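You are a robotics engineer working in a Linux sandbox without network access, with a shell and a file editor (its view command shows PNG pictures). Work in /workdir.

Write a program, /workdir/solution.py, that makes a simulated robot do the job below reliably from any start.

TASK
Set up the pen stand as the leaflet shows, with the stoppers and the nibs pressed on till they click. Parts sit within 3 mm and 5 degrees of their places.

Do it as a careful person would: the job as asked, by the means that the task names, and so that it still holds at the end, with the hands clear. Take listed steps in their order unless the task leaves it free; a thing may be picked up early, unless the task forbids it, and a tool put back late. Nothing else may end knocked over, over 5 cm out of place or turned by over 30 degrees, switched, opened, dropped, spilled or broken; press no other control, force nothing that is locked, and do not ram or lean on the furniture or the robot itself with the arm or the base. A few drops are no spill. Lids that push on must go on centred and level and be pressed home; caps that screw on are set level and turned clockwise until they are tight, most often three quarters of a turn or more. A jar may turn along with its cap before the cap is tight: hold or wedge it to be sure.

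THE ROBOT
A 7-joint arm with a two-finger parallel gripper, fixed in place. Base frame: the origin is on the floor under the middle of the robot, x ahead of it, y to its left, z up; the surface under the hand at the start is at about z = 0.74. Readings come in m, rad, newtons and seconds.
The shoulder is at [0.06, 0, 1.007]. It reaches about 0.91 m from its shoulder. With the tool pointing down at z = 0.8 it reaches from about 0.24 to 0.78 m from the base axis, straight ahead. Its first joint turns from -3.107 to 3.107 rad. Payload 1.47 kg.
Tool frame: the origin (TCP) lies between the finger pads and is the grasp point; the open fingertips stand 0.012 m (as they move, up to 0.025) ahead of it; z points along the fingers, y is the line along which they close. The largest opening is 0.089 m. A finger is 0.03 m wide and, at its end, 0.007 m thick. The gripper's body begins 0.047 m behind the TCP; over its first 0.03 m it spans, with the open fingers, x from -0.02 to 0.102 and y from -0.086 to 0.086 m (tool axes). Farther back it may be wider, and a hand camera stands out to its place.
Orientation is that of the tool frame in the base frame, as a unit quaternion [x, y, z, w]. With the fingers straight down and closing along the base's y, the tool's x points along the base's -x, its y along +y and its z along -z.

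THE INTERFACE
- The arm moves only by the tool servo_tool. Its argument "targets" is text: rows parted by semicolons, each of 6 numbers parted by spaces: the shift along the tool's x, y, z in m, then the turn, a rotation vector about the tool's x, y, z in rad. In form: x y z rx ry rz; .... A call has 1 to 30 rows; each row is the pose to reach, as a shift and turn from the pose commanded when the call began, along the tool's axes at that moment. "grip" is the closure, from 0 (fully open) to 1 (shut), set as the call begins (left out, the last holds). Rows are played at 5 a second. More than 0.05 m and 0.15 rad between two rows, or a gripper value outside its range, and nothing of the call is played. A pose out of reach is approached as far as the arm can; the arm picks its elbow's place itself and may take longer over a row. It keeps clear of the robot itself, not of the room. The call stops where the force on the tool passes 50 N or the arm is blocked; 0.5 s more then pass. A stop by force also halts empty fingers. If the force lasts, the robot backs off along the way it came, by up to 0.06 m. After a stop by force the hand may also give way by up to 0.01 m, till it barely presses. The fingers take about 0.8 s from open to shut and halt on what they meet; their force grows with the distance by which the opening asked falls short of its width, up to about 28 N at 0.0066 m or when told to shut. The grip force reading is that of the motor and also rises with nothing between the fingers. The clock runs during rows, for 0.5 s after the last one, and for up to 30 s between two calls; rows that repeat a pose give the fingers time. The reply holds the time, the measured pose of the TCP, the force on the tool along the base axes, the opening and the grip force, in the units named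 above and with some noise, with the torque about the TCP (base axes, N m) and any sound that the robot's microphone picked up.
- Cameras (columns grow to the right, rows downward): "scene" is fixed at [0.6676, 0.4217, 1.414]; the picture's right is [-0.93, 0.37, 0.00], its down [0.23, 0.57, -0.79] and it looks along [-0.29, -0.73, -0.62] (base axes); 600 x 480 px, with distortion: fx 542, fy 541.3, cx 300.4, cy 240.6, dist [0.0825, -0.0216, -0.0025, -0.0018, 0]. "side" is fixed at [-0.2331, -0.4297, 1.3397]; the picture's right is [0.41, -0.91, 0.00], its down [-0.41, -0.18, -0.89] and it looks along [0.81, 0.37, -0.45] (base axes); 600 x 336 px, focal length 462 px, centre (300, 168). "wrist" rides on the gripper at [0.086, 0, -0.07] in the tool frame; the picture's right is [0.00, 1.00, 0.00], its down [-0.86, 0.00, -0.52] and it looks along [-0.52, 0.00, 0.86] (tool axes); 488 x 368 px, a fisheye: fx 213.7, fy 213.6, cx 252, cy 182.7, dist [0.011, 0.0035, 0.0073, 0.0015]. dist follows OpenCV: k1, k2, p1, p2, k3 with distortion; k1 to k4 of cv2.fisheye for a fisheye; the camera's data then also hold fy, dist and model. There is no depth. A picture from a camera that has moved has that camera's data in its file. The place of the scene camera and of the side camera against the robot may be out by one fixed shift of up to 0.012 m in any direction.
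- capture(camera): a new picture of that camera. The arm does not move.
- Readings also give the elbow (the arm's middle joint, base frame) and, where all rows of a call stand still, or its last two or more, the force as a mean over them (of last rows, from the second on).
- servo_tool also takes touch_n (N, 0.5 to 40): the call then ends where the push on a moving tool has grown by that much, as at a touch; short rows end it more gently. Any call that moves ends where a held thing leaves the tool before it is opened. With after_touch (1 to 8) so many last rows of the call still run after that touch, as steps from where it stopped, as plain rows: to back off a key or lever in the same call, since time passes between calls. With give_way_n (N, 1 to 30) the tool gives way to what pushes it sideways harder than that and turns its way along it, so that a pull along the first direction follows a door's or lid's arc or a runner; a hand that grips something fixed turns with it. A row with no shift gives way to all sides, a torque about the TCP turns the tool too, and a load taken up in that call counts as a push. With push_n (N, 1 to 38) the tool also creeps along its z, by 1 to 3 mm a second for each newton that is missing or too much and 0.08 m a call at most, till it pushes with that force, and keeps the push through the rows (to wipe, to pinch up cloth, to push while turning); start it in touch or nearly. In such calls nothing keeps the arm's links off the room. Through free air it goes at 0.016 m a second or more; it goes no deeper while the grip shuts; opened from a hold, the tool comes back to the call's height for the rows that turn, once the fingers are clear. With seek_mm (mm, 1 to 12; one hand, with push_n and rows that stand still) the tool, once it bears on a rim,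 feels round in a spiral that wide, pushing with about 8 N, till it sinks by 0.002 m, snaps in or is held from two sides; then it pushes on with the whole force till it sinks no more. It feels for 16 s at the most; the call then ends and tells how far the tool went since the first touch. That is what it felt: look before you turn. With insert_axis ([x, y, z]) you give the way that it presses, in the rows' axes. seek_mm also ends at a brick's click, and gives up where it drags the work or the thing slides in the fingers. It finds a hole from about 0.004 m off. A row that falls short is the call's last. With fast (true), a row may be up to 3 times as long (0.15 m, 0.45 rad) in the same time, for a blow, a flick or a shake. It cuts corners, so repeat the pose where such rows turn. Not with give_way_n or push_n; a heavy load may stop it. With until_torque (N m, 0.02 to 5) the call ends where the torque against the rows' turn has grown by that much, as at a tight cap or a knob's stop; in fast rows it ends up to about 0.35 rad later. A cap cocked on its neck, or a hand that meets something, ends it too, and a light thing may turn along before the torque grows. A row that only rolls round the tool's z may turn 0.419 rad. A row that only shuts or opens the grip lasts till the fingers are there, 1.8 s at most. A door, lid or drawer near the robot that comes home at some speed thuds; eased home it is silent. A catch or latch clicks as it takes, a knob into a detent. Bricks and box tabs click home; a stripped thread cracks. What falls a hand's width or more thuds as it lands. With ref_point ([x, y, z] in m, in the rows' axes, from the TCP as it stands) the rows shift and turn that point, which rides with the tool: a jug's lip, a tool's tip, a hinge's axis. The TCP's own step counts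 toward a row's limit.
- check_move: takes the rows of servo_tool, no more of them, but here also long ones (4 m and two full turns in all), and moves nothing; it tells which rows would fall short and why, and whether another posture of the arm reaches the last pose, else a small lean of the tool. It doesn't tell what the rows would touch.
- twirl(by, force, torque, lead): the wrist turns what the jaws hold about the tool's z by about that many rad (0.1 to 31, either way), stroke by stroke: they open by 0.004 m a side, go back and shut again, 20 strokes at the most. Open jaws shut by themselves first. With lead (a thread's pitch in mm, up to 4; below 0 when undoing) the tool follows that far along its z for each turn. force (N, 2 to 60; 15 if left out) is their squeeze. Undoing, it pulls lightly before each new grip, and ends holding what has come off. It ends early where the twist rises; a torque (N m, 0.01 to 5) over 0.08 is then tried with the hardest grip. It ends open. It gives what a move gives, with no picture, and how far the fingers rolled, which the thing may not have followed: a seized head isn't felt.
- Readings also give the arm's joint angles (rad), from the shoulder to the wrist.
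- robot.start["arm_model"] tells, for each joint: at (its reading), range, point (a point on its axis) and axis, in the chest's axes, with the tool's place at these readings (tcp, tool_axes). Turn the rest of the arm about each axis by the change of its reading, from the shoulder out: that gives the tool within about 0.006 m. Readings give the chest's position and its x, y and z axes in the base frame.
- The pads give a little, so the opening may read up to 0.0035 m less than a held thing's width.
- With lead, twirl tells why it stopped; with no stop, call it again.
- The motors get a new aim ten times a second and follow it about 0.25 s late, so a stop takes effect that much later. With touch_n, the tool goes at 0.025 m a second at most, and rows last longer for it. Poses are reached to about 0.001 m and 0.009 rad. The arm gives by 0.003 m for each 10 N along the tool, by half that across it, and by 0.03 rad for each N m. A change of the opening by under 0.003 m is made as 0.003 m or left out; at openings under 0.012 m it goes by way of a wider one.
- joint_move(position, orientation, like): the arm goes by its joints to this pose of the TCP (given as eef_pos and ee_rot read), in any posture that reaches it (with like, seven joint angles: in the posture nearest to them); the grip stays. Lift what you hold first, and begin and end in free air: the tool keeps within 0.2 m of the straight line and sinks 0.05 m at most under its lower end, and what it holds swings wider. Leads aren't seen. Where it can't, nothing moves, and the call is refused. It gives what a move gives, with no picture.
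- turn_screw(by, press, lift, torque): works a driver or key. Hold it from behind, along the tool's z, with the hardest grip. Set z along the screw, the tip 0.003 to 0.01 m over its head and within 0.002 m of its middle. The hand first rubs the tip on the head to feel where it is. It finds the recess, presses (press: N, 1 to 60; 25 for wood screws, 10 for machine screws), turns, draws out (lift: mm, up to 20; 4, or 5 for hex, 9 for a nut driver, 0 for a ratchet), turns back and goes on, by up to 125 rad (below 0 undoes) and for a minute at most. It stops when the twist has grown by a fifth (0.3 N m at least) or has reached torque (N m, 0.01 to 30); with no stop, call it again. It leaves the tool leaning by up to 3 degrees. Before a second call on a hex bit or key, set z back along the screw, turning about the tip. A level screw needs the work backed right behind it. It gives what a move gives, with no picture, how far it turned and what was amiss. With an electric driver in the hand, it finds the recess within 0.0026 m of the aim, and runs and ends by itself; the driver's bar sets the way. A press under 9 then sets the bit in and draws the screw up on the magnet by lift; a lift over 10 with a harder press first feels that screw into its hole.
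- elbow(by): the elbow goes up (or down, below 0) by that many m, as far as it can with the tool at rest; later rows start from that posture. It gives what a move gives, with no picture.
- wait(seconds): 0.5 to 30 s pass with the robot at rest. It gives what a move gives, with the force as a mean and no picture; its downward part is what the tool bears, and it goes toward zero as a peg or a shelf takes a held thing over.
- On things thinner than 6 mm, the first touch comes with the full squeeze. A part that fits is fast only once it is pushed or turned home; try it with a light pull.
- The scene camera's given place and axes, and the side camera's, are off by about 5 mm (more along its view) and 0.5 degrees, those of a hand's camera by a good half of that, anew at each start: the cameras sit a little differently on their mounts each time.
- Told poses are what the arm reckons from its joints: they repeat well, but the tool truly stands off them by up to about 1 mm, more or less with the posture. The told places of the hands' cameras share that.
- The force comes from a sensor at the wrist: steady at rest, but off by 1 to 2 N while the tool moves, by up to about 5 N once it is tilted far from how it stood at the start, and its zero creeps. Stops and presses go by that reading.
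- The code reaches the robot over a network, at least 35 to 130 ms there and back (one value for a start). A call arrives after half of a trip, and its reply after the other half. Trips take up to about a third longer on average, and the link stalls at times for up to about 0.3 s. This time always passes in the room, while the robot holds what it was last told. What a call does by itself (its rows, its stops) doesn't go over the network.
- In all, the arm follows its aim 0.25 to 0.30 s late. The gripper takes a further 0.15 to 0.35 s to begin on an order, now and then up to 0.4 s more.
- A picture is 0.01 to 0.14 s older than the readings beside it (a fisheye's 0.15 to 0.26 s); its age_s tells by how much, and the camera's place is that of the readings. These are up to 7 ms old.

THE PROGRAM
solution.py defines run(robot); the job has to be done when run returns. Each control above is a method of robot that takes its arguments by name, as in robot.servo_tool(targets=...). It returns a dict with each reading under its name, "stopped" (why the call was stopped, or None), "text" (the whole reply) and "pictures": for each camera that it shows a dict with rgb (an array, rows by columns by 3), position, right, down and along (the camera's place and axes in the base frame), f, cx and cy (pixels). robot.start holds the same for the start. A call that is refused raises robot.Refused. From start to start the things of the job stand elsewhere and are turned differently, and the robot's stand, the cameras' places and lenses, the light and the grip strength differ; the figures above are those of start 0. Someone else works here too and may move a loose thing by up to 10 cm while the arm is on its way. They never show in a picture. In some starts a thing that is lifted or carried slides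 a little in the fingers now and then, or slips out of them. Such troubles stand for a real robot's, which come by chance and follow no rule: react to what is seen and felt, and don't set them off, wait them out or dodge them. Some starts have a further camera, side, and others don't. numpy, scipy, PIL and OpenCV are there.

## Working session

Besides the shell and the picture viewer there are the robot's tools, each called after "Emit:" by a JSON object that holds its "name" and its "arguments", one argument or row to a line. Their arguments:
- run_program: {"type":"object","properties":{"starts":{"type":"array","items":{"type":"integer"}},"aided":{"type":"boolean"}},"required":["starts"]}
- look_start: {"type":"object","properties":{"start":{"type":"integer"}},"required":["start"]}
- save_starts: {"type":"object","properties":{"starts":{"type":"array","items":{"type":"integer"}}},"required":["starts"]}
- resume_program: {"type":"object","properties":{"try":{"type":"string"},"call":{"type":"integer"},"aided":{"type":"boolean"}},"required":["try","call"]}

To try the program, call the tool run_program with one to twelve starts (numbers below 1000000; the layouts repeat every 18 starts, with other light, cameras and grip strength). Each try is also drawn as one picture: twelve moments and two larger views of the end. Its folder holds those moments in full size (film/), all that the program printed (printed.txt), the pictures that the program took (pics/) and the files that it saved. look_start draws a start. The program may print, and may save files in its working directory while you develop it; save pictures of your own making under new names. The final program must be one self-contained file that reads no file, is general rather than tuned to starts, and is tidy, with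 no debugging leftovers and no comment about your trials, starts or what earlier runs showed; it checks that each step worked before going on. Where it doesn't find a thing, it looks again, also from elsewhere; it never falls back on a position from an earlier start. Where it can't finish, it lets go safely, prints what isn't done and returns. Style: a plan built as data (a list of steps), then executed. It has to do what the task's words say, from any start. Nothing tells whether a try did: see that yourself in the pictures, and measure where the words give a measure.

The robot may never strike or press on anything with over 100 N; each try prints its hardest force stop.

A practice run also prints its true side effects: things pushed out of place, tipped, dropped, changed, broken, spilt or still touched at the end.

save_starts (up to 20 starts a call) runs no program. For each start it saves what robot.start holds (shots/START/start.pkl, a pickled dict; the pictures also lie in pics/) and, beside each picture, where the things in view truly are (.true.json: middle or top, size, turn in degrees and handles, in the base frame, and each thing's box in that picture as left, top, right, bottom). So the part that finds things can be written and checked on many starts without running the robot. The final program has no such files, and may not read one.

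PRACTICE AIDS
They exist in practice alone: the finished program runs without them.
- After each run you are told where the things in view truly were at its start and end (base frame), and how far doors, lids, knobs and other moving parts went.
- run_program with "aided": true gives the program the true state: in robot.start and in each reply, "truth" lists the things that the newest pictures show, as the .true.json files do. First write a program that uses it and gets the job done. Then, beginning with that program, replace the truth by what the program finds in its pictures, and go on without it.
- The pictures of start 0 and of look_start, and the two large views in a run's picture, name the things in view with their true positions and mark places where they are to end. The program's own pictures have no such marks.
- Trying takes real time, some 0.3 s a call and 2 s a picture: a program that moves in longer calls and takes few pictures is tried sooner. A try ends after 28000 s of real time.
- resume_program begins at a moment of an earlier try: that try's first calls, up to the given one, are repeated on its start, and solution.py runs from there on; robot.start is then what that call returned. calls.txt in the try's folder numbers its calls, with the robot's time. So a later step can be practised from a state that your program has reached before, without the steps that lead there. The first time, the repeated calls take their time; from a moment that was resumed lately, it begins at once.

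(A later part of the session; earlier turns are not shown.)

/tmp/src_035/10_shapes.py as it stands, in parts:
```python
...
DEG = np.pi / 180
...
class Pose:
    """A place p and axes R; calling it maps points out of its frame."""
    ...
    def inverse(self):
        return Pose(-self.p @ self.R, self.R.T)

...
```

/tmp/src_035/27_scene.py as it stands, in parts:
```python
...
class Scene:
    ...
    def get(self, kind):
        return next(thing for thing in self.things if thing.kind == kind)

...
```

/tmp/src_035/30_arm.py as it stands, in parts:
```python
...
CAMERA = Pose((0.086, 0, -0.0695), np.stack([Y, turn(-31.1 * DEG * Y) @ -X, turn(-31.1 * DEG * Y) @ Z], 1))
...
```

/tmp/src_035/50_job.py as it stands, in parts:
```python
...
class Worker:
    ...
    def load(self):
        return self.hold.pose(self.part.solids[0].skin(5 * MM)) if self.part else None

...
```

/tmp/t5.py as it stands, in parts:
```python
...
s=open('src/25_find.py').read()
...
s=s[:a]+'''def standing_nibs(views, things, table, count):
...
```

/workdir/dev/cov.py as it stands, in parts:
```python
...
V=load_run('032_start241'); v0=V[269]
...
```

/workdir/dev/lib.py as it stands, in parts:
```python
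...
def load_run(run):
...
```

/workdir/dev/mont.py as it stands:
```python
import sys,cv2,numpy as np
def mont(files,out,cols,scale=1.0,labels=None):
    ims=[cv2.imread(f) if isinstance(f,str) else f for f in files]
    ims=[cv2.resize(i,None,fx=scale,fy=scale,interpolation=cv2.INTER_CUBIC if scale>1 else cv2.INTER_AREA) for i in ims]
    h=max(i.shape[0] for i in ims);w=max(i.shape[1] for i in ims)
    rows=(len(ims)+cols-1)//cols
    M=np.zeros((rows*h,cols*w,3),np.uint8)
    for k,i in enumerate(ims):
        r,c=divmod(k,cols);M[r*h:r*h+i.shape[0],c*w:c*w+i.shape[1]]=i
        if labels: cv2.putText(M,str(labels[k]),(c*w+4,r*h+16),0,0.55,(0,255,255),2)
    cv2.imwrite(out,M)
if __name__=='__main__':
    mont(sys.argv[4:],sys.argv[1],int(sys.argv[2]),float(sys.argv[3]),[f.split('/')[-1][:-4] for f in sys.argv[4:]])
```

```bash
cd /workdir && cat dev/tr.sh; grep -n "no longer" runs/036_start28*/trace.txt | grep -v "^ *[0-9]*:  " | head; n=$(grep -n "nib is no longer" runs/036_start289/trace.txt | head -1 | cut -d: -f1); sed -n "$((n-32)),$((n+150))p" runs/036_start289/trace.txt | cut -c1-210 | grep -v "capture$"
```

```text
#!/bin/bash
# compact trace
grep -vE '^ *(colour|hold|> (check_surr|inspect_|release|seat_held|advance))|capture' runs/$1/trace.txt | cut -c1-${2:-150}
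runs/036_start287/trace.txt:66:  !  the inkwell is no longer between the fingers
runs/036_start287/trace.txt:67: !  the inkwell is no longer between the fingers
runs/036_start289/trace.txt:289:  !  the stopper is no longer between the fingers
runs/036_start289/trace.txt:290: !  the stopper is no longer between the fingers
runs/036_start289/trace.txt:644:   !  the nib is no longer between the fingers
runs/036_start289/trace.txt:645:  !  the nib is no longer between the fingers
runs/036_start289/trace.txt:646: !  the nib is no longer between the fingers
   #236 t397 r1 grip=0.775 (628.5 86.6 921.4) lean0 j(-0.1 0.0 1.1 -1.7) F(-0.1 -0.3 0.0) gap20.4 gf0  
   #237 t399 r6  (628.4 86.8 966.5) lean0 j(-0.1 0.0 1.2 -1.7) F(-0.2 -0.3 -0.2) gap20.4 gf0  
   = nib@(629.5 87.0 912.9) t0.2 h90 [err(0.5 -2.0 -21.1) t0 y91]
  > check_seated left nib nib@(629.5 87.0 912.9) t0.2 h90 [err(0.5 -2.0 -21.1) t0 y91] cpu395
   refit 0.71 moved(0.3 0.4 -0.0) nib@(629.5 87.6 913.7) t0.6 h90 [err(-0.5 -0.4 0.7) t0 y90]
   colour nib 0.91 0.41 0.99 305
   confirm 0.66 
> advance right nib cpu396
 > choose right nib cpu396
  = nib@(546.2 29.7 799.0) t0.0 h-90 [err(-0.8 -1.3 0.0) t0 y-90] T(cost 2.6 pick (546.2 29.7 809.3)t180 place (629.2 215.4 923.9)t180 goal (629.2 215.4 894.7)t0 w8.0) True
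 > take nib@(546.2 29.7 799.0) t0.0 h-90 [err(-0.8 -1.3 0.0) t0 y-90] T(cost 2.6 pick (546.2 29.7 809.3)t180 place (629.2 215.4 923.9)t180 goal (629.2 215.4 894.7)t0 w8.0) True cpu401
  #239 t405 r1 grip=0.775 (628.4 86.8 966.2) lean0 j(-0.1 0.0 1.2 -1.7) F(0.0 -0.2 -0.2) gap20.4 gf0  
  #240 t411 r29  (546.4 29.4 854.8) lean0 j(-0.2 0.1 0.8 0.3) F(-0.1 -0.3 0.0) gap20.4 gf0  
  refit 0.68 moved(-1.0 1.3 -0.0) nib@(545.3 31.0 799.0) t0.0 h-90 [err(-1.7 0.0 0.0) t0 y-90]
  colour nib 0.77 0.17 1.00 338
  confirm 0.59 
  > check_surroundings  cpu407
  #242 t413 r3  (545.2 31.1 834.4) lean0 j(-0.2 0.1 0.8 0.3) F(-0.2 -0.4 -0.3) gap20.4 gf0  
  #243 t415 r7 touch_n=4 (545.7 31.1 809.0) lean0 j(-0.3 0.1 0.7 0.3) F(-0.1 -0.6 -0.1) gap20.4 gf0  
  #244 t416 r1 grip=1 (545.6 31.2 809.0) lean0 j(-0.3 0.1 0.7 0.3) F(-0.2 -0.3 0.0) gap8.1 gf28  
  #245 t418 r6  (545.3 31.3 854.4) lean0 j(-0.3 0.1 0.8 0.4) F(-0.3 -0.5 -0.2) gap8.1 gf28  
  > inspect_hold  cpu410
   hold (-0.3 0.0 29.0) (0.003 -0.000 -1.000) nib@(545.0 31.4 844.4) t0.2 h-90 [err(-2.0 -0.6 -0.6) t1 y-90]
  = True
  hold (-0.3 0.0 29.0) (0.003 -0.000 -1.000) nib@(545.0 31.4 844.4) t0.2 h-90 [err(-2.0 -0.6 -0.6) t1 y-90]
> advance right nib cpu411
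 > seat_held right nib (628.9 215.5 923.6)t180 cpu411
  > line_up right nib (628.9 215.5 923.6)t180 cpu411
   #247 t422 r30  (573.2 91.3 969.0) lean0 j(-0.2 0.0 1.1 -0.6) F(0.1 -0.4 -0.2) gap0.0 gf21 stopped in row 17: the held thing left the tool; the commanded pose is ['heard: thud']
   !  the nib is no longer between the fingers
  !  the nib is no longer between the fingers
 !  the nib is no longer between the fingers
> recover  cpu414
 #248 t423 r1 grip=0.775 (572.8 91.3 969.1) lean0 j(-0.2 0.0 1.1 -0.6) F(-0.5 -0.6 0.0) gap20.0 gf0  
 #249 t424 r6  (572.8 91.2 1013.9) lean0 j(-0.2 0.0 1.3 -0.6) F(-0.1 -0.5 -0.3) gap20.0 gf0  
> survey 2 cpu416
 #250 t430 r25  (449.6 99.7 1070.4) lean0 j(-0.1 -0.0 1.4 -2.7) F(-0.1 -0.3 -0.3) gap20.0 gf0  
 #252 t432 r1 grip=0 (449.8 99.7 1070.3) lean0 j(-0.1 -0.0 1.4 -2.7) F(0.0 -0.3 -0.4) gap88.4 gf0  
 #253 t435 r11  (616.8 91.4 965.0) lean0 j(-0.3 0.1 1.2 -2.5) F(0.0 -0.2 -0.4) gap88.4 gf0  
 #255 t439 r17  (617.4 211.3 964.2) lean0 j(-0.3 0.2 1.2 -0.9) F(-0.1 -0.2 -0.2) gap88.4 gf0  
 #257 t443 r17  (617.0 90.8 965.6) lean0 j(-0.7 0.3 1.2 0.6) F(-0.4 0.0 -0.2) gap88.4 gf0  
 #258 t444 relbow by=0.2 (617.2 90.9 965.2) lean0 j(-0.4 0.2 1.2 0.7) F(0.2 -0.3 -0.3) gap88.4 gf0  
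 #260 t448 r17  (617.4 211.6 966.1) lean0 j(-0.6 0.3 1.3 2.2) F(-0.4 -0.2 -0.3) gap88.4 gf0  
 #261 t450 relbow by=0.2 (617.5 211.1 965.8) lean0 j(-0.2 0.1 1.2 2.4) F(0.1 -0.2 -0.4) gap88.4 gf0  
 confirm 0.63 e0.72 inkwell@(675.2 121.1 776.5) t0.1 h90 [err(-0.8 -0.9 0.5) t0 y172]
 confirm 0.52 e0.65 inkwell@(675.1 181.0 776.6) t0.1 h90 [err(0.1 -1.0 0.6) t0 y-34]
 confirm 0.52 e0.65 inkwell@(675.2 181.0 776.6) t0.3 h90 [err(0.2 -1.0 0.6) t0 y-34]
 confirm 0.74 e0.74 stopper@(674.8 121.3 800.0) t0.1 h90 [err(-1.2 -0.7 0.0) t0 y173]
 confirm 0.70 e0.72 stopper@(674.9 180.9 800.0) t0.1 h90 [err(-0.1 -1.1 0.0) t0 y151]
 confirm 0.59 e0.66 black holder@(629.2 87.3 838.4) t0.1 h90 [err(-0.8 -0.7 0.4) t0 y84]
 confirm 0.70 e0.74 red holder@(628.9 215.5 838.4) t0.3 h90 [err(-0.1 -0.5 0.4) t0 y105]
 confirm 0.62 e0.67 nib@(629.0 87.3 913.5) t1.4 h90 [err(-1.0 -0.7 0.5) t0 y90]
 confirm 0.05 e0.29 nib@(629.1 216.8 913.5) t1.1 h0 [err(-0.9 128.8 0.5) t0 y90]
 confirm 0.22 e0.49 nib@(694.7 30.8 799.0) t0.0 h91 [err(64.7 -57.2 -114.0) t0 y90]
 confirm 0.23 e0.51 nib@(694.1 30.8 798.8) t8.6 h90 [err(64.1 -57.2 -114.2) t0 y90]
 confirm 0.11 e0.37 nib@(645.6 30.5 799.0) t0.0 h90 [err(15.6 -57.5 -114.0) t0 y90]
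 confirm 0.12 e0.41 nib@(644.4 31.2 799.8) t1.2 h91 [err(14.4 -56.8 -113.2) t0 y90]
 confirm 0.05 e0.34 nib@(543.4 29.0 799.0) t0.0 h-90 [err(83.4 -28.0 55.0) t90 y-54]
 confirm 0.05 e0.26 nib@(597.0 28.6 799.0) t0.0 h-90 [err(-33.0 -59.4 -114.0) t0 y90]
 confirm 0.29 e0.45 nib@(470.7 65.3 759.0) t0.0 h-140 [err(10.7 8.3 15.0) t90 y-54]
 confirm 0.21 e0.39 nib@(458.1 55.6 759.0) t0.0 h-179 [err(-1.9 -1.4 15.0) t90 y-54]
 confirm 0.23 e0.51 nib@(694.7 30.9 799.1) t0.0 h40 [err(64.7 -57.1 -113.9) t0 y90]
 confirm 0.65 e0.68 nib@(458.3 55.3 743.8) t90.0 h-143 [err(-1.7 -1.7 -0.2) t90 y-54]
 mount (1.5 -1.1 3.3) (-0.18 0.24 -0.11) placed ['base', 'left inkwell', 'right inkwell', 'left stopper', 'right stopper', 'black holder', 'red holder', 'left nib'] complete True
 board@(616.3 175.3 744.9) t0.0 h90
 base@(659.4 151.3 753.0) t0.1 h90
 block@(620.6 30.5 765.0) t0.0 h90 [err(-1.4 -0.5 -3.0) t0 y-90]
 leaflet@(866.8 227.5 871.8) t0.0 h-92
 inkwell@(675.2 121.1 776.5) t0.1 h90 [err(-0.8 -0.9 0.5) t0 y172]
 inkwell@(675.1 181.0 776.6) t0.1 h90 [err(0.1 -1.0 0.6) t0 y-34]
 stopper@(674.8 121.3 800.0) t0.1 h90 [err(-1.2 -0.7 0.0) t0 y173]
 stopper@(674.9 180.9 800.0) t0.1 h90 [err(-0.1 -1.1 0.0) t0 y151]
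 black holder@(629.2 87.3 838.4) t0.1 h90 [err(-0.8 -0.7 0.4) t0 y84]
 red holder@(628.9 215.5 838.4) t0.3 h90 [err(-0.1 -0.5 0.4) t0 y105]
 nib@(629.0 87.3 913.5) t1.4 h90 [err(-1.0 -0.7 0.5) t0 y90]
 nib@(458.3 55.3 743.8) t90.0 h-143 [err(-1.7 -1.7 -0.2) t90 y-54]
> advance right nib cpu445
 > choose right nib cpu445
  = nib@(458.3 55.3 743.8) t90.0 h-143 [err(-1.7 -1.7 -0.2) t90 y-54] T(cost 25.5 pick (459.9 56.5 765.8)t180 place (619.3 235.3 911.5)t90 goal (628.7 215.4 894.5)t0 w8.0) True
 > take nib@(458.3 55.3 743.8) t90.0 h-143 [err(-1.7 -1.7 -0.2) t90 y-54] T(cost 25.5 pick (459.9 56.5 765.8)t180 place (619.3 235.3 911.5)t90 goal (628.7 215.4 894.5)t0 w8.0) True cpu447
  #263 t468 r1 grip=0.775 (617.4 211.3 965.6) lean0 j(-0.2 0.1 1.2 2.4) F(-0.1 -0.2 -0.3) gap20.4 gf0  
  #264 t474 r30  (459.5 56.3 903.4) lean0 j(-0.1 -0.0 0.9 -0.5) F(0.0 -0.5 0.2) gap20.4 gf0  
  #265 t476 r5  (460.3 57.1 811.0) lean0 j(-0.1 0.0 0.6 -0.5) F(0.0 -0.2 -0.1) gap20.4 gf0  
  colour nib 0.97 0.93 1.00 365
  colour nib 0.98 0.96 1.00 343
  colour nib 0.90 0.77 0.96 413
  colour nib 0.93 0.86 0.97 346
  colour nib 0.79 0.56 0.86 394
  colour nib 0.61 0.19 0.71 314
  colour nib 0.75 0.46 0.81 350
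  colour nib 0.62 0.20 0.69 296
  colour nib 0.87 0.73 0.96 383
  colour nib 0.85 0.70 0.96 356
  colour nib 0.87 0.73 0.96 418
  colour nib 0.87 0.73 0.96 355
  colour nib 0.87 0.71 0.93 391
  colour nib 0.77 0.51 0.87 319
  colour nib 0.88 0.73 0.95 364
  colour nib 0.82 0.61 0.89 318
  colour nib 0.92 0.81 0.97 355
  colour nib 0.92 0.81 0.97 328
  colour nib 0.76 0.49 0.81 383
  colour nib 0.87 0.73 0.92 329
  colour nib 0.63 0.24 0.70 367
  colour nib 0.46 -0.12 0.55 299
  colour nib 0.63 0.22 0.69 335
  colour nib 0.55 0.06 0.62 290
  refit 0.58 moved(-0.1 0.1 -0.0) nib@(459.2 56.4 743.8) t90.0 h-141 [err(-0.8 -0.6 -0.2) t90 y-54]
  colour nib 0.96 0.92 1.00 369
  confirm 0.57 
  > check_surroundings  cpu460
  #267 t478 r3  (461.2 57.2 790.7) lean0 j(-0.1 0.0 0.5 -0.5) F(-0.2 -0.6 -0.1) gap20.4 gf0  
  #268 t479 r2  (460.9 58.0 790.6) lean0 j(-0.1 0.0 0.5 -0.6) F(-0.1 -0.3 0.1) gap20.4 gf0  
  #269 t481 r6 touch_n=4 (460.1 58.0 766.2) lean0 j(-0.1 0.1 0.5 -0.6) F(0.0 -0.2 0.1) gap20.4 gf0  
  #270 t482 r1 grip=1 (460.1 58.0 766.2) lean0 j(-0.1 0.1 0.5 -0.6) F(0.0 -0.2 0.0) gap8.1 gf28  
  #271 t484 r6  (459.8 58.0 810.9) lean0 j(-0.1 0.0 0.6 -0.6) F(0.0 -0.3 -0.1) gap8.1 gf28  
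  > inspect_hold  cpu465
   hold (17.2 -0.0 22.5) (-1.000 0.000 -0.005) nib@(458.3 57.1 788.5) t89.9 h-141 [err(-1.7 -0.9 -1.5) t90 y-52]
  = True
  hold (17.2 -0.0 22.5) (-1.000 0.000 -0.005) nib@(458.3 57.1 788.5) t89.9 h-141 [err(-1.7 -0.9 -1.5) t90 y-52]
> advance right nib cpu465
 > seat_held right nib (619.3 235.7 911.8)t90 cpu466
  > line_up right nib (619.3 235.7 911.8)t90 cpu466
   #273 t491 r30  (598.5 213.7 957.4) lean82 j(0.1 -1.3 1.8 -0.9) F(0.2 0.4 0.2) gap4.4 gf25  
   #274 t492 r5  (619.0 235.0 956.8) lean90 j(0.0 -1.3 1.9 -0.9) F(-0.1 -0.2 0.1) gap4.4 gf25  
   > inspect_hold  cpu473
    hold (17.2 -0.0 22.5) (-1.000 0.000 -0.005) nib@(628.3 214.6 958.4) t0.3 h25 [err(17.3 -39.4 4.4) t6 y37]
   > inspect_carrier right nib  cpu474
    refit 0.75 moved(0.4 0.1 -0.0) base@(659.8 151.4 753.0) t0.1 h90
    refit 0.68 moved(-0.0 0.0 -0.1) red holder@(629.2 215.7 838.4) t0.5 h90 [err(0.2 -0.3 0.4) t0 y105]
    colour red holder 0.98 0.98 1.00 3350
    confirm 0.68 
   > check_surroundings  cpu474
   #276 t494 r6 touch_n=2 (619.2 236.2 932.5) lean90 j(0.0 -1.3 1.9 -0.9) F(0.0 0.0 0.5) gap4.4 gf26  
   > inspect_hold  cpu476
    hold (17.2 -0.0 22.5) (-1.000 0.000 -0.005) nib@(628.7 215.9 934.3) t0.2 h25 [err(17.7 -39.1 5.3) t5 y38]
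   > inspect_carrier right nib  cpu476
    confirm 0.65 e0.67 red holder@(629.2 215.4 838.4) t0.8 h90 [err(0.2 -0.6 0.4) t0 y105]
   = (619.4 236.4 911.8)t90
  > insert right nib (619.4 236.4 911.8)t90 cpu477
   #278 t496 r2  (619.4 236.4 932.4) lean89 j(0.0 -1.3 1.9 -0.9) F(-0.1 -0.1 0.5) gap4.4 gf25  
   #279 t498 r10 touch_n=2 (619.9 236.5 918.3) lean90 j(0.0 -1.3 1.9 -0.9) F(0.0 -0.3 0.9) gap4.4 gf25 stopped in row 7: the force on the tool changed by as much as was aske 
   #280 t498 r2  (619.7 236.6 930.4) lean90 j(0.0 -1.3 1.9 -0.9) F(-0.3 0.3 0.4) gap4.4 gf25  
   #281 t500 r2  (618.5 236.1 930.1) lean90 j(0.0 -1.3 1.9 -0.9) F(-0.4 0.1 0.3) gap4.4 gf26  
   #282 t501 r10 touch_n=2 (618.8 236.0 918.4) lean90 j(0.0 -1.3 1.9 -0.9) F(0.0 -0.3 0.9) gap4.4 gf25 stopped in row 7: the force on the tool changed by as much as was aske 
   #283 t502 r2  (618.7 235.9 930.3) lean90 j(0.0 -1.3 1.9 -0.9) F(-0.3 0.0 0.3) gap4.4 gf26  
   #284 t503 r2  (618.8 238.2 930.4) lean90 j(0.0 -1.3 1.9 -0.9) F(-0.3 0.0 0.4) gap4.4 gf25  
   #285 t504 r2  (619.0 238.0 930.0) lean90 j(0.0 -1.3 1.9 -0.9) F(0.0 -0.1 0.5) gap4.4 gf26  
   #286 t506 r10 touch_n=2 (619.3 238.0 918.3) lean90 j(0.0 -1.3 1.9 -0.9) F(-0.2 -0.1 1.2) gap4.4 gf25 stopped in row 7: the force on the tool changed by as much as was aske 
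   #287 t507 r2  (619.2 237.8 929.8) lean90 j(-0.0 -1.3 1.9 -0.9) F(0.0 0.2 -0.1) gap4.4 gf26  
   #288 t508 r2  (620.5 234.8 930.7) lean90 j(-0.0 -1.3 1.9 -0.9) F(-0.2 0.2 0.5) gap4.4 gf26  
   #289 t510 r10 touch_n=2 (620.3 234.7 918.4) lean89 j(0.0 -1.3 1.9 -0.9) F(-0.2 0.0 1.3) gap4.4 gf25 stopped in row 6: the force on the tool changed by as much as was aske 
   #290 t511 r2  (620.4 234.6 930.0) lean90 j(-0.0 -1.3 1.9 -0.9) F(0.0 -0.2 0.4) gap4.4 gf26  
   #291 t512 r2  (617.9 237.4 930.7) lean90 j(-0.0 -1.3 1.9 -0.9) F(0.0 -0.3 0.7) gap4.4 gf26  
   #292 t513 r2  (617.7 237.3 929.5) lean89 j(0.0 -1.3 1.9 -0.9) F(-0.1 -0.2 0.2) gap4.4 gf25  
   #293 t514 r2  (618.2 236.4 930.7) lean90 j(-0.0 -1.3 1.9 -0.9) F(-0.2 -0.2 0.2) gap4.4 gf25  
   #294 t516 r10 touch_n=2 (618.3 236.5 918.3) lean90 j(-0.0 -1.3 1.9 -0.9) F(-0.2 0.3 1.5) gap4.4 gf25 stopped in row 7: the force on the tool changed by as much as was aske 
   #295 t517 r2  (618.1 236.6 929.8) lean90 j(-0.0 -1.3 1.9 -0.9) F(-0.3 0.2 0.7) gap4.4 gf25  
   #296 t518 r2  (620.9 237.7 930.2) lean89 j(-0.0 -1.3 1.9 -0.9) F(-0.3 0.1 0.7) gap4.4 gf26  
   #297 t518 r2  (621.3 236.8 930.5) lean90 j(-0.0 -1.3 1.9 -0.9) F(0.1 -0.2 0.3) gap4.4 gf25  
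   #298 t520 r10 touch_n=2 (621.1 236.5 918.4) lean90 j(-0.0 -1.3 1.9 -0.9) F(-0.4 -0.1 0.8) gap4.4 gf25 stopped in row 7: the force on the tool changed by as much as was aske 
   #299 t521 r2  (621.0 236.6 930.3) lean89 j(-0.0 -1.3 1.9 -0.9) F(-0.1 0.0 0.7) gap4.4 gf25  
   #300 t522 r2  (618.8 234.4 930.3) lean90 j(-0.0 -1.3 1.9 -0.9) F(-0.2 -0.1 0.3) gap4.4 gf25  
   #301 t524 r10 touch_n=2 (618.6 234.4 918.3) lean90 j(-0.0 -1.3 1.9 -0.9) F(-0.4 0.0 1.2) gap4.4 gf25 stopped in row 6: the force on the tool changed by as much as was aske 
   #302 t525 r2  (618.8 234.4 930.4) lean90 j(-0.0 -1.3 1.9 -0.9) F(-0.2 0.2 0.2) gap4.4 gf25  
   #303 t526 r2  (620.3 237.7 929.8) lean90 j(-0.0 -1.3 1.9 -0.9) F(-0.3 0.0 0.3) gap4.4 gf25  
   #304 t527 r2  (621.3 238.3 930.8) lean90 j(-0.0 -1.3 1.9 -0.9) F(-0.2 -0.1 0.4) gap4.4 gf25  
   #305 t528 r2  (620.2 237.7 929.9) lean90 j(-0.0 -1.3 1.9 -0.9) F(-0.3 -0.2 0.4) gap4.4 gf25  
   #306 t530 r10 touch_n=2 (621.3 238.0 918.1) lean90 j(-0.0 -1.3 1.9 -0.9) F(-0.1 0.1 1.0) gap4.4 gf25 stopped in row 6: the force on the tool changed by as much as was aske 
   #307 t531 r3  (620.3 237.6 930.9) lean89 j(-0.0 -1.3 1.9 -0.9) F(-0.4 -0.1 0.4) gap4.4 gf25  
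   #308 t532 r2  (618.0 237.8 929.8) lean90 j(-0.0 -1.3 1.9 -0.9) F(0.0 0.1 0.4) gap4.4 gf25  
```

```bash
cd /workdir && cat dev/lib.py | head -70; python3 - <<'EOF'
import pickle,numpy as np
d=pickle.load(open('/workdir/runs/036_start289/shots.pkl','rb'))
for e in d['log']:
    if 265<e['n']<345:
        print(e['n'],e['tag'],(e['p']*1e3).round(),round(e['gap']*1e3,1),[(np.round(np.array(t['centre'])*1e3).tolist(),t['tilt'],t['yaw']) for t in e['truth'] if 'gilt' in t['name']])
EOF
```

```text
import glob,sys,pickle,os
sys.path.insert(0,'/workdir/dev')
for f in sorted(glob.glob('/workdir/src/*.py')): exec(compile(open(f).read(),f,'exec'))
from mont import mont
np.set_printoptions(precision=4,suppress=True,linewidth=170)
def wrap(a): return (a+np.pi)%(2*np.pi)-np.pi
def truth_things(tr):
    out=[]
    for t in tr:
        n=t['name']; k={'slate stand base':'base','brown desk board':'board','nib block':'block','china inkwell':'inkwell','brass stopper':'stopper','black pen holder':'black holder','red pen holder':'red holder','gilt nib':'nib','leaflet':'leaflet'}.get(n)
        if not k: continue
        R=turn(Z*t['yaw']*DEG); p=np.array(t['centre'])-Z*t['size'][2]/2
        if k=='leaflet': p=p-R[:,1]*0.0925
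        th=Thing(k,Pose(p,R)); th.truth=t; out.append(th)
    return out
def load_views(run,mount=None):
    L=pickle.load(open(f'/workdir/runs/{run}/log.pkl','rb')); L=[c for c in L if c.get('cam')=='wrist']
    cam=Camera(); cam.mount=mount[0] if mount else Pose()
    A=np.vstack([np.hstack([c['R'],np.eye(3)]) for c in L]); b=np.concatenate([c['position']-c['p'] for c in L])
    x=np.linalg.solve(A.T@A+np.diag([0,0,0,1,1,1])*0.04+1e-9*np.eye(6),A.T@b)
    V=[]
    for c in L:
        R=Rotation.from_matrix(np.stack([c['right'],c['down'],c['along']],1)).as_matrix()
        v=View(c,Pose(c['position']-x[3:],R),cam,Pose(c['p'],c['R']),c['gap']); v.tag=c['tag']; v.truth=c['truth']; v.c=c; V.append(v)
    return V,x
def overlay(v,things,scale=2,box=None,others=()):
    im=cv2.resize(v.rgb[...,::-1].astype(np.uint8),None,fx=scale,fy=scale,interpolation=cv2.INTER_CUBIC)
    for t in things:
        P,T=v.visible_edges(t,[o for o in [*things,*others] if o is not t])
        for q in v.project(P): cv2.circle(im,tuple(np.round(((q+.5)*scale-.5)*8).astype(int)),6,(0,255,0) if t.kind not in('board',) else (255,0,255),-1,cv2.LINE_AA,3)
    if box is not None:
        c=(v.project(box[0])*scale).astype(int); h=box[1]*scale
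        im=cv2.copyMakeBorder(im,h,h,h,h,0)[max(c[1],0):c[1]+2*h,max(c[0],0):c[0]+2*h]
    return im
def load_run(run):
    D=pickle.load(open(f'/workdir/runs/{run}/shots.pkl','rb')); L=D['log']
    cam=Camera(); cam.mount=Pose(*D['mount']); cam.tint=D['tint']
    A=np.vstack([np.hstack([c['R'],np.eye(3)]) for c in L]); b=np.concatenate([c['position']-Pose(c['p'],c['R'])(CAMERA.p) for c in L])
    x=np.linalg.solve(A.T@A+np.diag([.5,.5,.5,.05,.05,.05]),A.T@b); V={}
    import json; files=sorted(glob.glob(f'/workdir/runs/{run}/pics/*_wrist.png'),key=lambda f:int(f.split('/')[-1].split('_')[0]))[-len(L):]
    class Lazy(dict):
        def __missing__(s,n):
            c=next(c for c in L if c['n']==n); f=files[[e['n'] for e in L].index(n)]; assert norm(np.array(json.load(open(f[:-3]+'json'))['position'])-c['position'])<1e-3; c['rgb']=cv2.imread(f)[...,::-1]
            R=Rotation.from_matrix(np.stack([c['right'],c['down'],c['along']],1)).as_matrix()
            v=View(c,Pose(c['position']-x[3:],R),cam,Pose(c['p'],c['R']),c['gap']); v.tag=c['tag']; v.truth=c['truth']; v.n=n; v.c=c; v.tool=Pose(c['p'],c['R']); s[n]=v; return v
    V=Lazy(); V.log=L; V.cam=cam
    return V
266 take [460.  57. 811.] 20.4 [([460.0, 57.0, 744.0], 90, -54.0), ([630.0, 88.0, 913.0], 0, 90.0)]
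272 inspect_hold [460.  58. 811.] 8.1 [([460.0, 58.0, 790.0], 90, -52.0), ([630.0, 88.0, 913.0], 0, 90.0)]
275 inspect_hold [619. 235. 957.] 4.4 [([611.0, 254.0, 954.0], 6, 37.0), ([630.0, 88.0, 913.0], 0, 90.0)]
277 inspect_hold [619. 236. 932.] 4.4 [([611.0, 255.0, 929.0], 5, 38.0), ([630.0, 88.0, 913.0], 0, 90.0)]
337 check_seated [618. 238. 954.] 14.0 [([589.0, 275.0, 754.0], 90, -97.0), ([630.0, 88.0, 913.0], 0, 90.0)]
342 survey [ 450.   99. 1071.] 20.0 [([589.0, 275.0, 754.0], 90, -97.0), ([630.0, 88.0, 913.0], 0, 90.0)]
```

```bash
cd /workdir && cat > dev/p1.py <<'EOF'
from lib import *
run=sys.argv[1]; V=load_run(run); ims=[]
for n in map(int,sys.argv[2:]):
    im=V[n].rgb[...,::-1].astype(np.uint8).copy(); cv2.putText(im,str(n),(5,20),0,.6,(0,255,255),2); ims.append(im)
while len(ims)%2: ims.append(ims[0]*0)
cv2.imwrite('/tmp/p.png',cv2.resize(np.vstack([np.hstack(ims[k:k+2]) for k in range(0,len(ims),2)]),None,fx=1.3,fy=1.3,interpolation=cv2.INTER_CUBIC))
EOF
python3 dev/p1.py 036_start289 266 272 275 277
```

```text
(no output)
```

View /tmp/p.png

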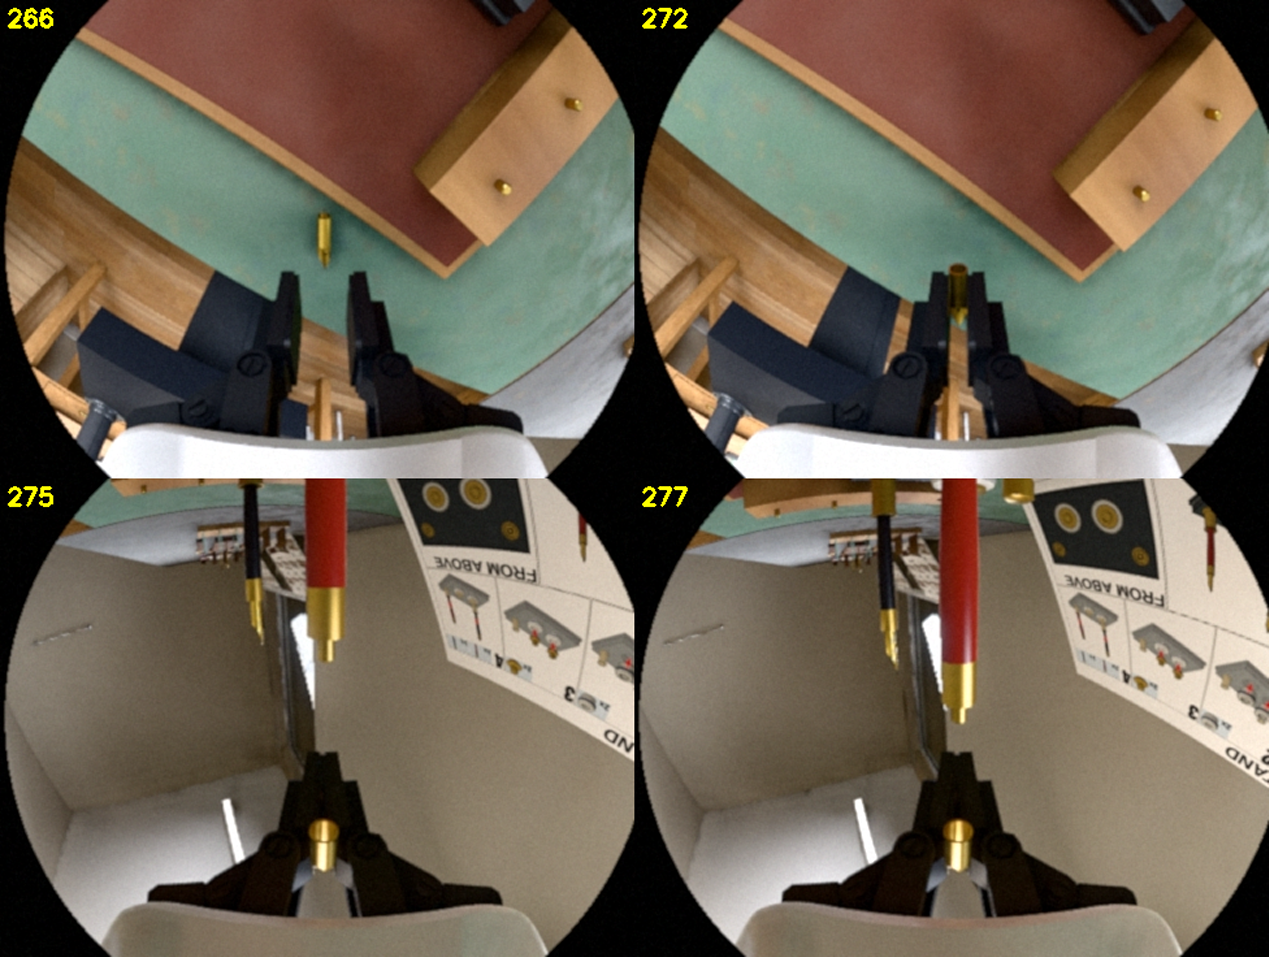

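```bash
cd /workdir && cat > dev/p2.py <<'EOF'
"""Tool poses at the captures of a clean run."""
from lib import *
import json
run=sys.argv[1]; lo=int(sys.argv[2]); T={int(l.split()[0]):l.split()[1] for l in open(f'runs/{run}/calls.txt') if l.split()[0].isdigit()}
out=''
for f in sorted(glob.glob(f'runs/{run}/pics/*_wrist.json')):
    n=int(f.split('/')[-1][:3])
    if n<lo: continue
    c=json.load(open(f)); R=Rotation.from_matrix(np.stack([c[k] for k in('right','down','along')],1)).as_matrix()
    t=Pose(c['position'],R)@CAMERA.inverse()
    out+='%d:t%s(%d,%d,%d|%d) '%(n,T.get(n),*(t.p*1e3),180-t.tilt/DEG)
print(out)
EOF
head -3 runs/035_start287/calls.txt; python3 dev/p2.py 035_start287 200; echo; python3 dev/p2.py 035_start288 220
```

```text
1 2.0 s servo_tool
2 3.4 s elbow
3 3.4 s capture
200:t302.2(703,99,929|0) 202:t304.3(625,242,957|0) 205:t308.6(626,242,947|0) 211:t314.3(626,242,947|0) 215:t318.1(606,89,856|11) 220:t332.4(606,88,857|11) 223:t334.8(752,239,971|11) 226:t339.9(752,238,945|11) 251:t416.1(750,238,966|11) 255:t424.2(554,89,854|0) 261:t447.9(554,88,854|0) 267:t458.8(450,99,1069|0) 270:t465.8(603,186,964|0) 272:t469.8(603,308,965|0) 274:t473.8(603,187,965|0) 277:t497.3(603,307,966|0) 281:t508.0(578,163,823|0) 285:t519.0(449,99,1069|0) 289:t552.4(615,155,964|0) 291:t554.6(617,276,965|0) 293:t558.4(616,154,965|0) 296:t561.5(617,275,965|0) 300:t573.8(628,243,984|0) 304:t577.7(449,99,1069|0) 307:t580.6(636,208,965|0) 310:t584.1(636,328,965|0) 312:t586.0(636,207,965|0) 315:t591.2(637,327,964|0) 318:t599.9(535,98,965|0) 320:t601.9(716,118,966|0) 323:t606.4(630,367,966|0) 327:t615.5(536,437,965|0) 332:t621.8(573,151,820|0) 337:t653.2(573,149,821|0) 340:t656.1(607,251,955|89) 342:t663.9(604,253,930|89) 358:t722.8(604,253,957|90) 362:t733.8(449,99,1070|0) 366:t744.4(571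,172,965|0) 369:t777.8(573,293,964|0) 372:tNone(572,171,965|0) 375:tNone(572,292,965|0) 379:tNone(498,302,821|0) 384:tNone(497,302,820|0) 390:tNone(449,98,1070|0) 394:tNone(647,157,965|0) 397:tNone(648,274,966|0) 400:tNone(649,155,965|0) 402:tNone(648,275,965|0) 405:tNone(548,45,965|0) 407:tNone(728,64,965|0) 410:tNone(638,320,966|0) 413:tNone(548,385,965|0) 418:tNone(449,99,1070|0) 

221:t421.7(579,-83,864|0) 225:t430.1(453,-231,928|0) 232:t444.7(453,-231,927|0) 234:t446.6(613,-182,957|0) 236:t452.2(613,-182,945|0) 242:t471.1(614,-182,945|0) 245:t475.8(490,-263,928|0) 250:t508.1(490,-264,928|0) 252:t518.4(527,-86,956|0) 254:t519.6(527,-87,947|0) 260:t528.1(527,-87,946|0) 263:t535.2(415,-196,854|0) 268:t540.5(416,-196,855|0) 275:t548.9(450,99,1070|0) 278:t551.9(548,-131,964|0) 281:t555.0(550,-11,965|0) 283:t558.2(548,-132,966|0) 285:t568.5(549,-12,965|0) 291:t582.9(379,-162,854|0) 298:t618.9(378,-164,854|0) 302:t631.5(613,-181,969|0) 304:t636.2(613,-182,945|0) 322:t694.9(611,-183,966|0) 327:t708.6(449,99,1071|0) 330:t712.8(486,-167,964|0) 332:t716.9(488,-46,964|0) 334:t721.0(488,-167,965|0) 336:t752.3(487,-47,964|0) 342:t763.4(450,99,1070|0) 346:t771.6(560,-181,964|0) 348:t775.8(561,-62,964|0) 350:t804.0(513,-166,965|0) 352:t810.5(560,-62,966|0) 358:t820.9(492,-109,834|41) 366:t847.7(449,98,1070|0) 370:tNone(516,-120,964|0) 372:tNone(517,-1,964|0) 374:tNone(516,-122,965|0) 376:tNone(516,-1,965|0) 382:tNone(450,99,1070|0) 385:tNone(509,-195,964|0) 387:tNone(510,-76,965|0) 389:tNone(508,-195,965|0) 391:tNone(509,-76,965|0) 397:tNone(449,99,1070|0) 401:tNone(565,-146,966|0) 403:tNone(565,-26,965|0) 406:tNone(564,-146,964|0) 408:tNone(564,-26,965|0) 414:tNone(449,99,1070|0) 
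```

```bash
cd /workdir && cat > dev/p2.py <<'EOF'
"""Tool poses at the captures of a clean run; with more arguments, a montage of those calls' pictures."""
from lib import *
import json
run=sys.argv[1]; lo=int(sys.argv[2]); C=[l.split() for l in open(f'runs/{run}/calls.txt')]; C=[(int(c[0]),c[1]) for c in C if c[-1]=='capture']
F=sorted(glob.glob(f'runs/{run}/pics/*_wrist.json'))[-len(C):]
out=''; ims=[]
for (n,tm),f in zip(C,F):
    if str(n) in sys.argv[3:]:
        im=cv2.imread(f[:-4]+'png'); cv2.putText(im,str(n),(5,20),0,.6,(0,255,255),2); ims.append(im)
    if n<lo: continue
    c=json.load(open(f)); R=Rotation.from_matrix(np.stack([c[k] for k in('right','down','along')],1)).as_matrix()
    t=Pose(c['position'],R)@CAMERA.inverse()
    out+='%d(%d,%d,%d|%d) '%(n,*(t.p*1e3),180-t.tilt/DEG)
if not ims: print(out)
else:
    while len(ims)%3: ims.append(ims[0]*0)
    cv2.imwrite('/tmp/p.png',np.vstack([np.hstack(ims[k:k+3]) for k in range(0,len(ims),3)]))
EOF
python3 dev/p2.py 035_start287 190; echo; python3 dev/p2.py 035_start288 220
```

```text
192(752,239,971|11) 194(752,238,945|11) 218(750,238,966|11) 221(554,89,854|0) 227(554,88,854|0) 232(450,99,1069|0) 235(603,186,964|0) 237(603,308,965|0) 239(603,187,965|0) 242(603,307,966|0) 245(578,163,823|0) 249(449,99,1069|0) 252(615,155,964|0) 254(617,276,965|0) 256(616,154,965|0) 259(617,275,965|0) 262(628,243,984|0) 266(449,99,1069|0) 269(636,208,965|0) 271(636,328,965|0) 273(636,207,965|0) 276(637,327,964|0) 278(535,98,965|0) 280(716,118,966|0) 283(630,367,966|0) 287(536,437,965|0) 291(573,151,820|0) 296(573,149,821|0) 299(607,251,955|89) 301(604,253,930|89) 316(604,253,957|90) 320(449,99,1070|0) 323(571,172,965|0) 326(573,293,964|0) 329(572,171,965|0) 332(572,292,965|0) 335(498,302,821|0) 340(497,302,820|0) 346(449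,98,1070|0) 349(647,157,965|0) 352(648,274,966|0) 355(649,155,965|0) 357(648,275,965|0) 359(548,45,965|0) 361(728,64,965|0) 364(638,320,966|0) 367(548,385,965|0) 371(449,99,1070|0) 

221(527,-87,947|0) 226(527,-87,946|0) 229(415,-196,854|0) 234(416,-196,855|0) 240(450,99,1070|0) 243(548,-131,964|0) 245(550,-11,965|0) 247(548,-132,966|0) 249(549,-12,965|0) 254(379,-162,854|0) 261(378,-164,854|0) 264(613,-181,969|0) 266(613,-182,945|0) 284(611,-183,966|0) 288(449,99,1071|0) 291(486,-167,964|0) 293(488,-46,964|0) 295(488,-167,965|0) 297(487,-47,964|0) 302(450,99,1070|0) 306(560,-181,964|0) 308(561,-62,964|0) 310(513,-166,965|0) 312(560,-62,966|0) 317(492,-109,834|41) 325(449,98,1070|0) 328(516,-120,964|0) 330(517,-1,964|0) 332(516,-122,965|0) 334(516,-1,965|0) 339(450,99,1070|0) 342(509,-195,964|0) 344(510,-76,965|0) 346(508,-195,965|0) 348(509,-76,965|0) 353(449,99,1070|0) 357(565,-146,966|0) 359(565,-26,965|0) 362(564,-146,964|0) 364(564,-26,965|0) 369(449,99,1070|0) 
```

```bash
cd /workdir && python3 dev/p2.py 035_start287 190 227 237 245 262 291 296 299 301 316 335 340 349
```

```text
(no output)
```

View /tmp/p.png

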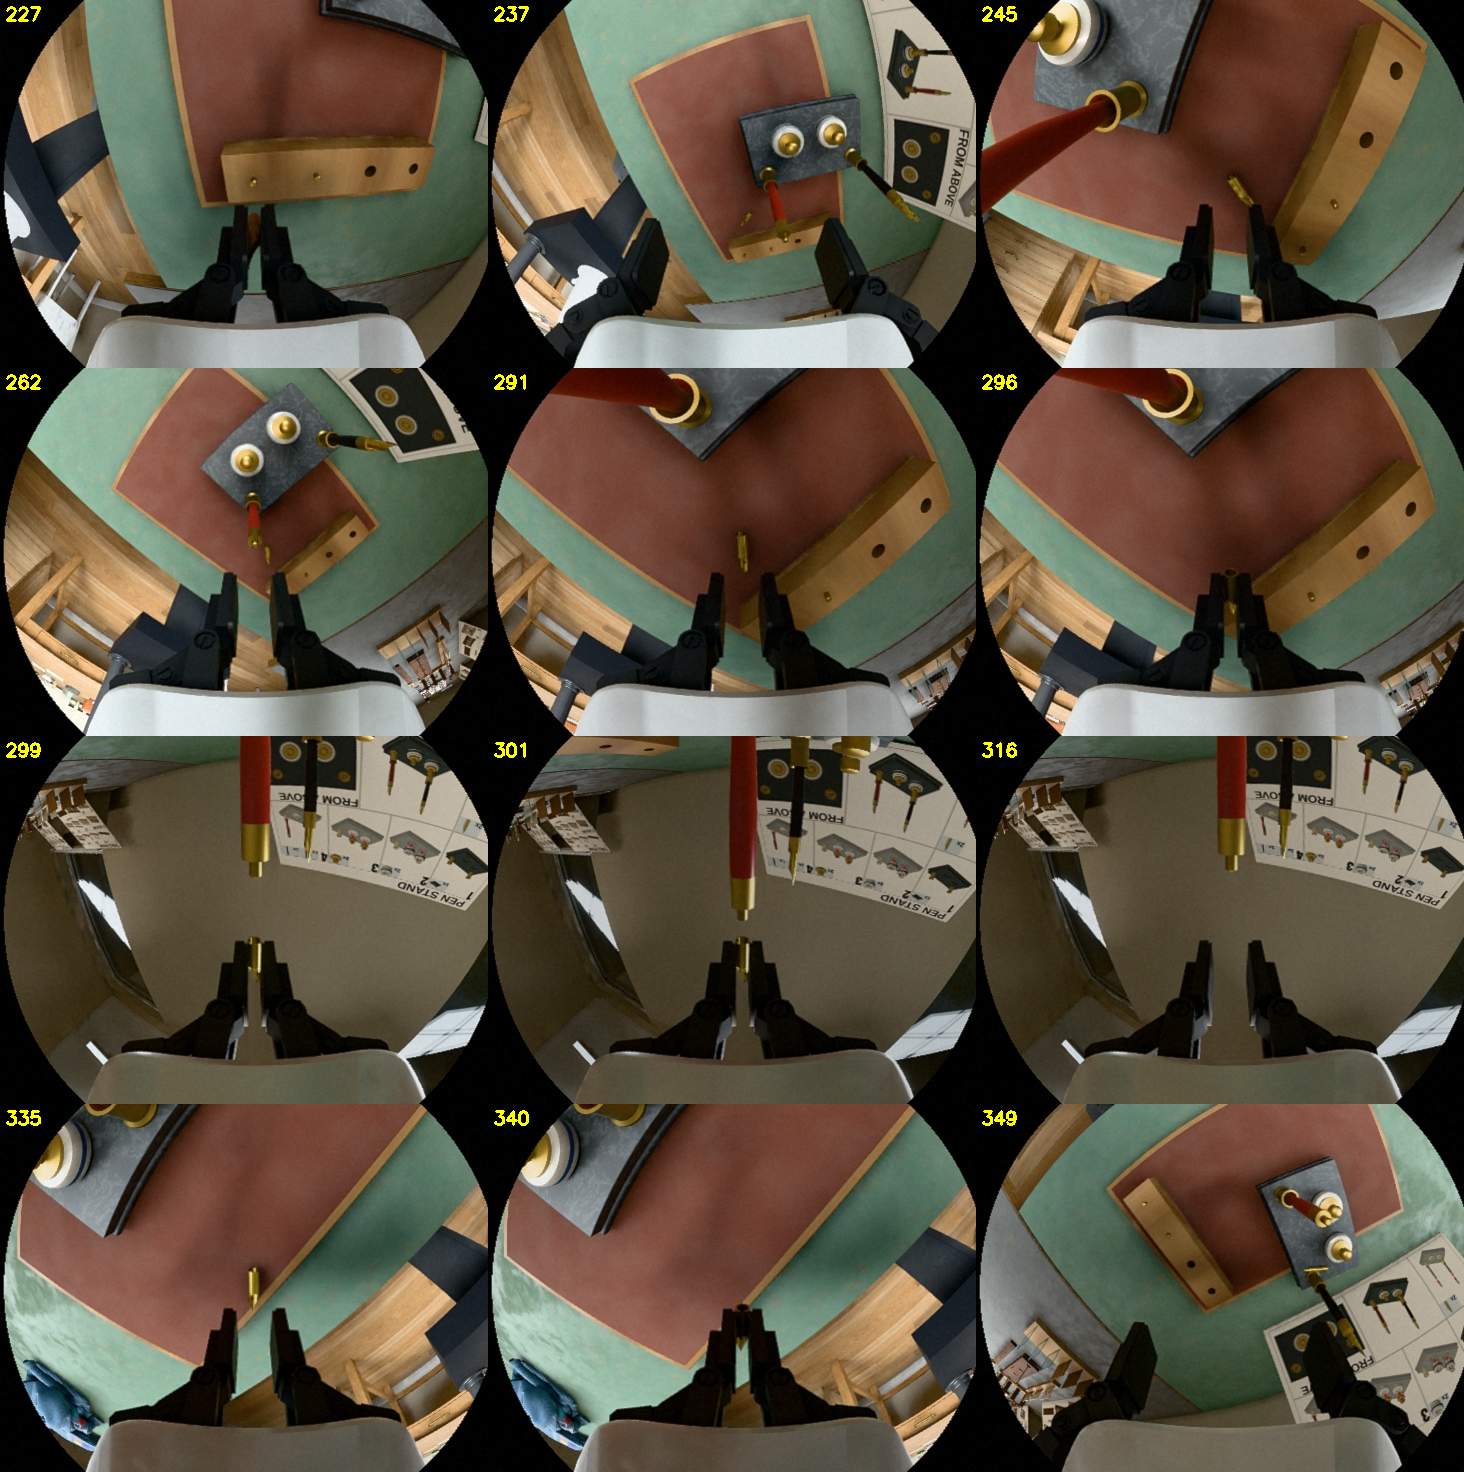

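```bash
cd /workdir && python3 dev/p2.py 035_start288 190 234 247 310 317 330 344; sed -n 317,324p runs/035_start288/calls.txt | tr '\n' ';'
```

```text
317 687.0 s capture;318 688.5 s servo_tool;319 690.3 s servo_tool;320 691.5 s servo_tool;321 693.1 s servo_tool;322 694.9 s servo_tool;323 702.3 s servo_tool;324 703.1 s servo_tool;
```

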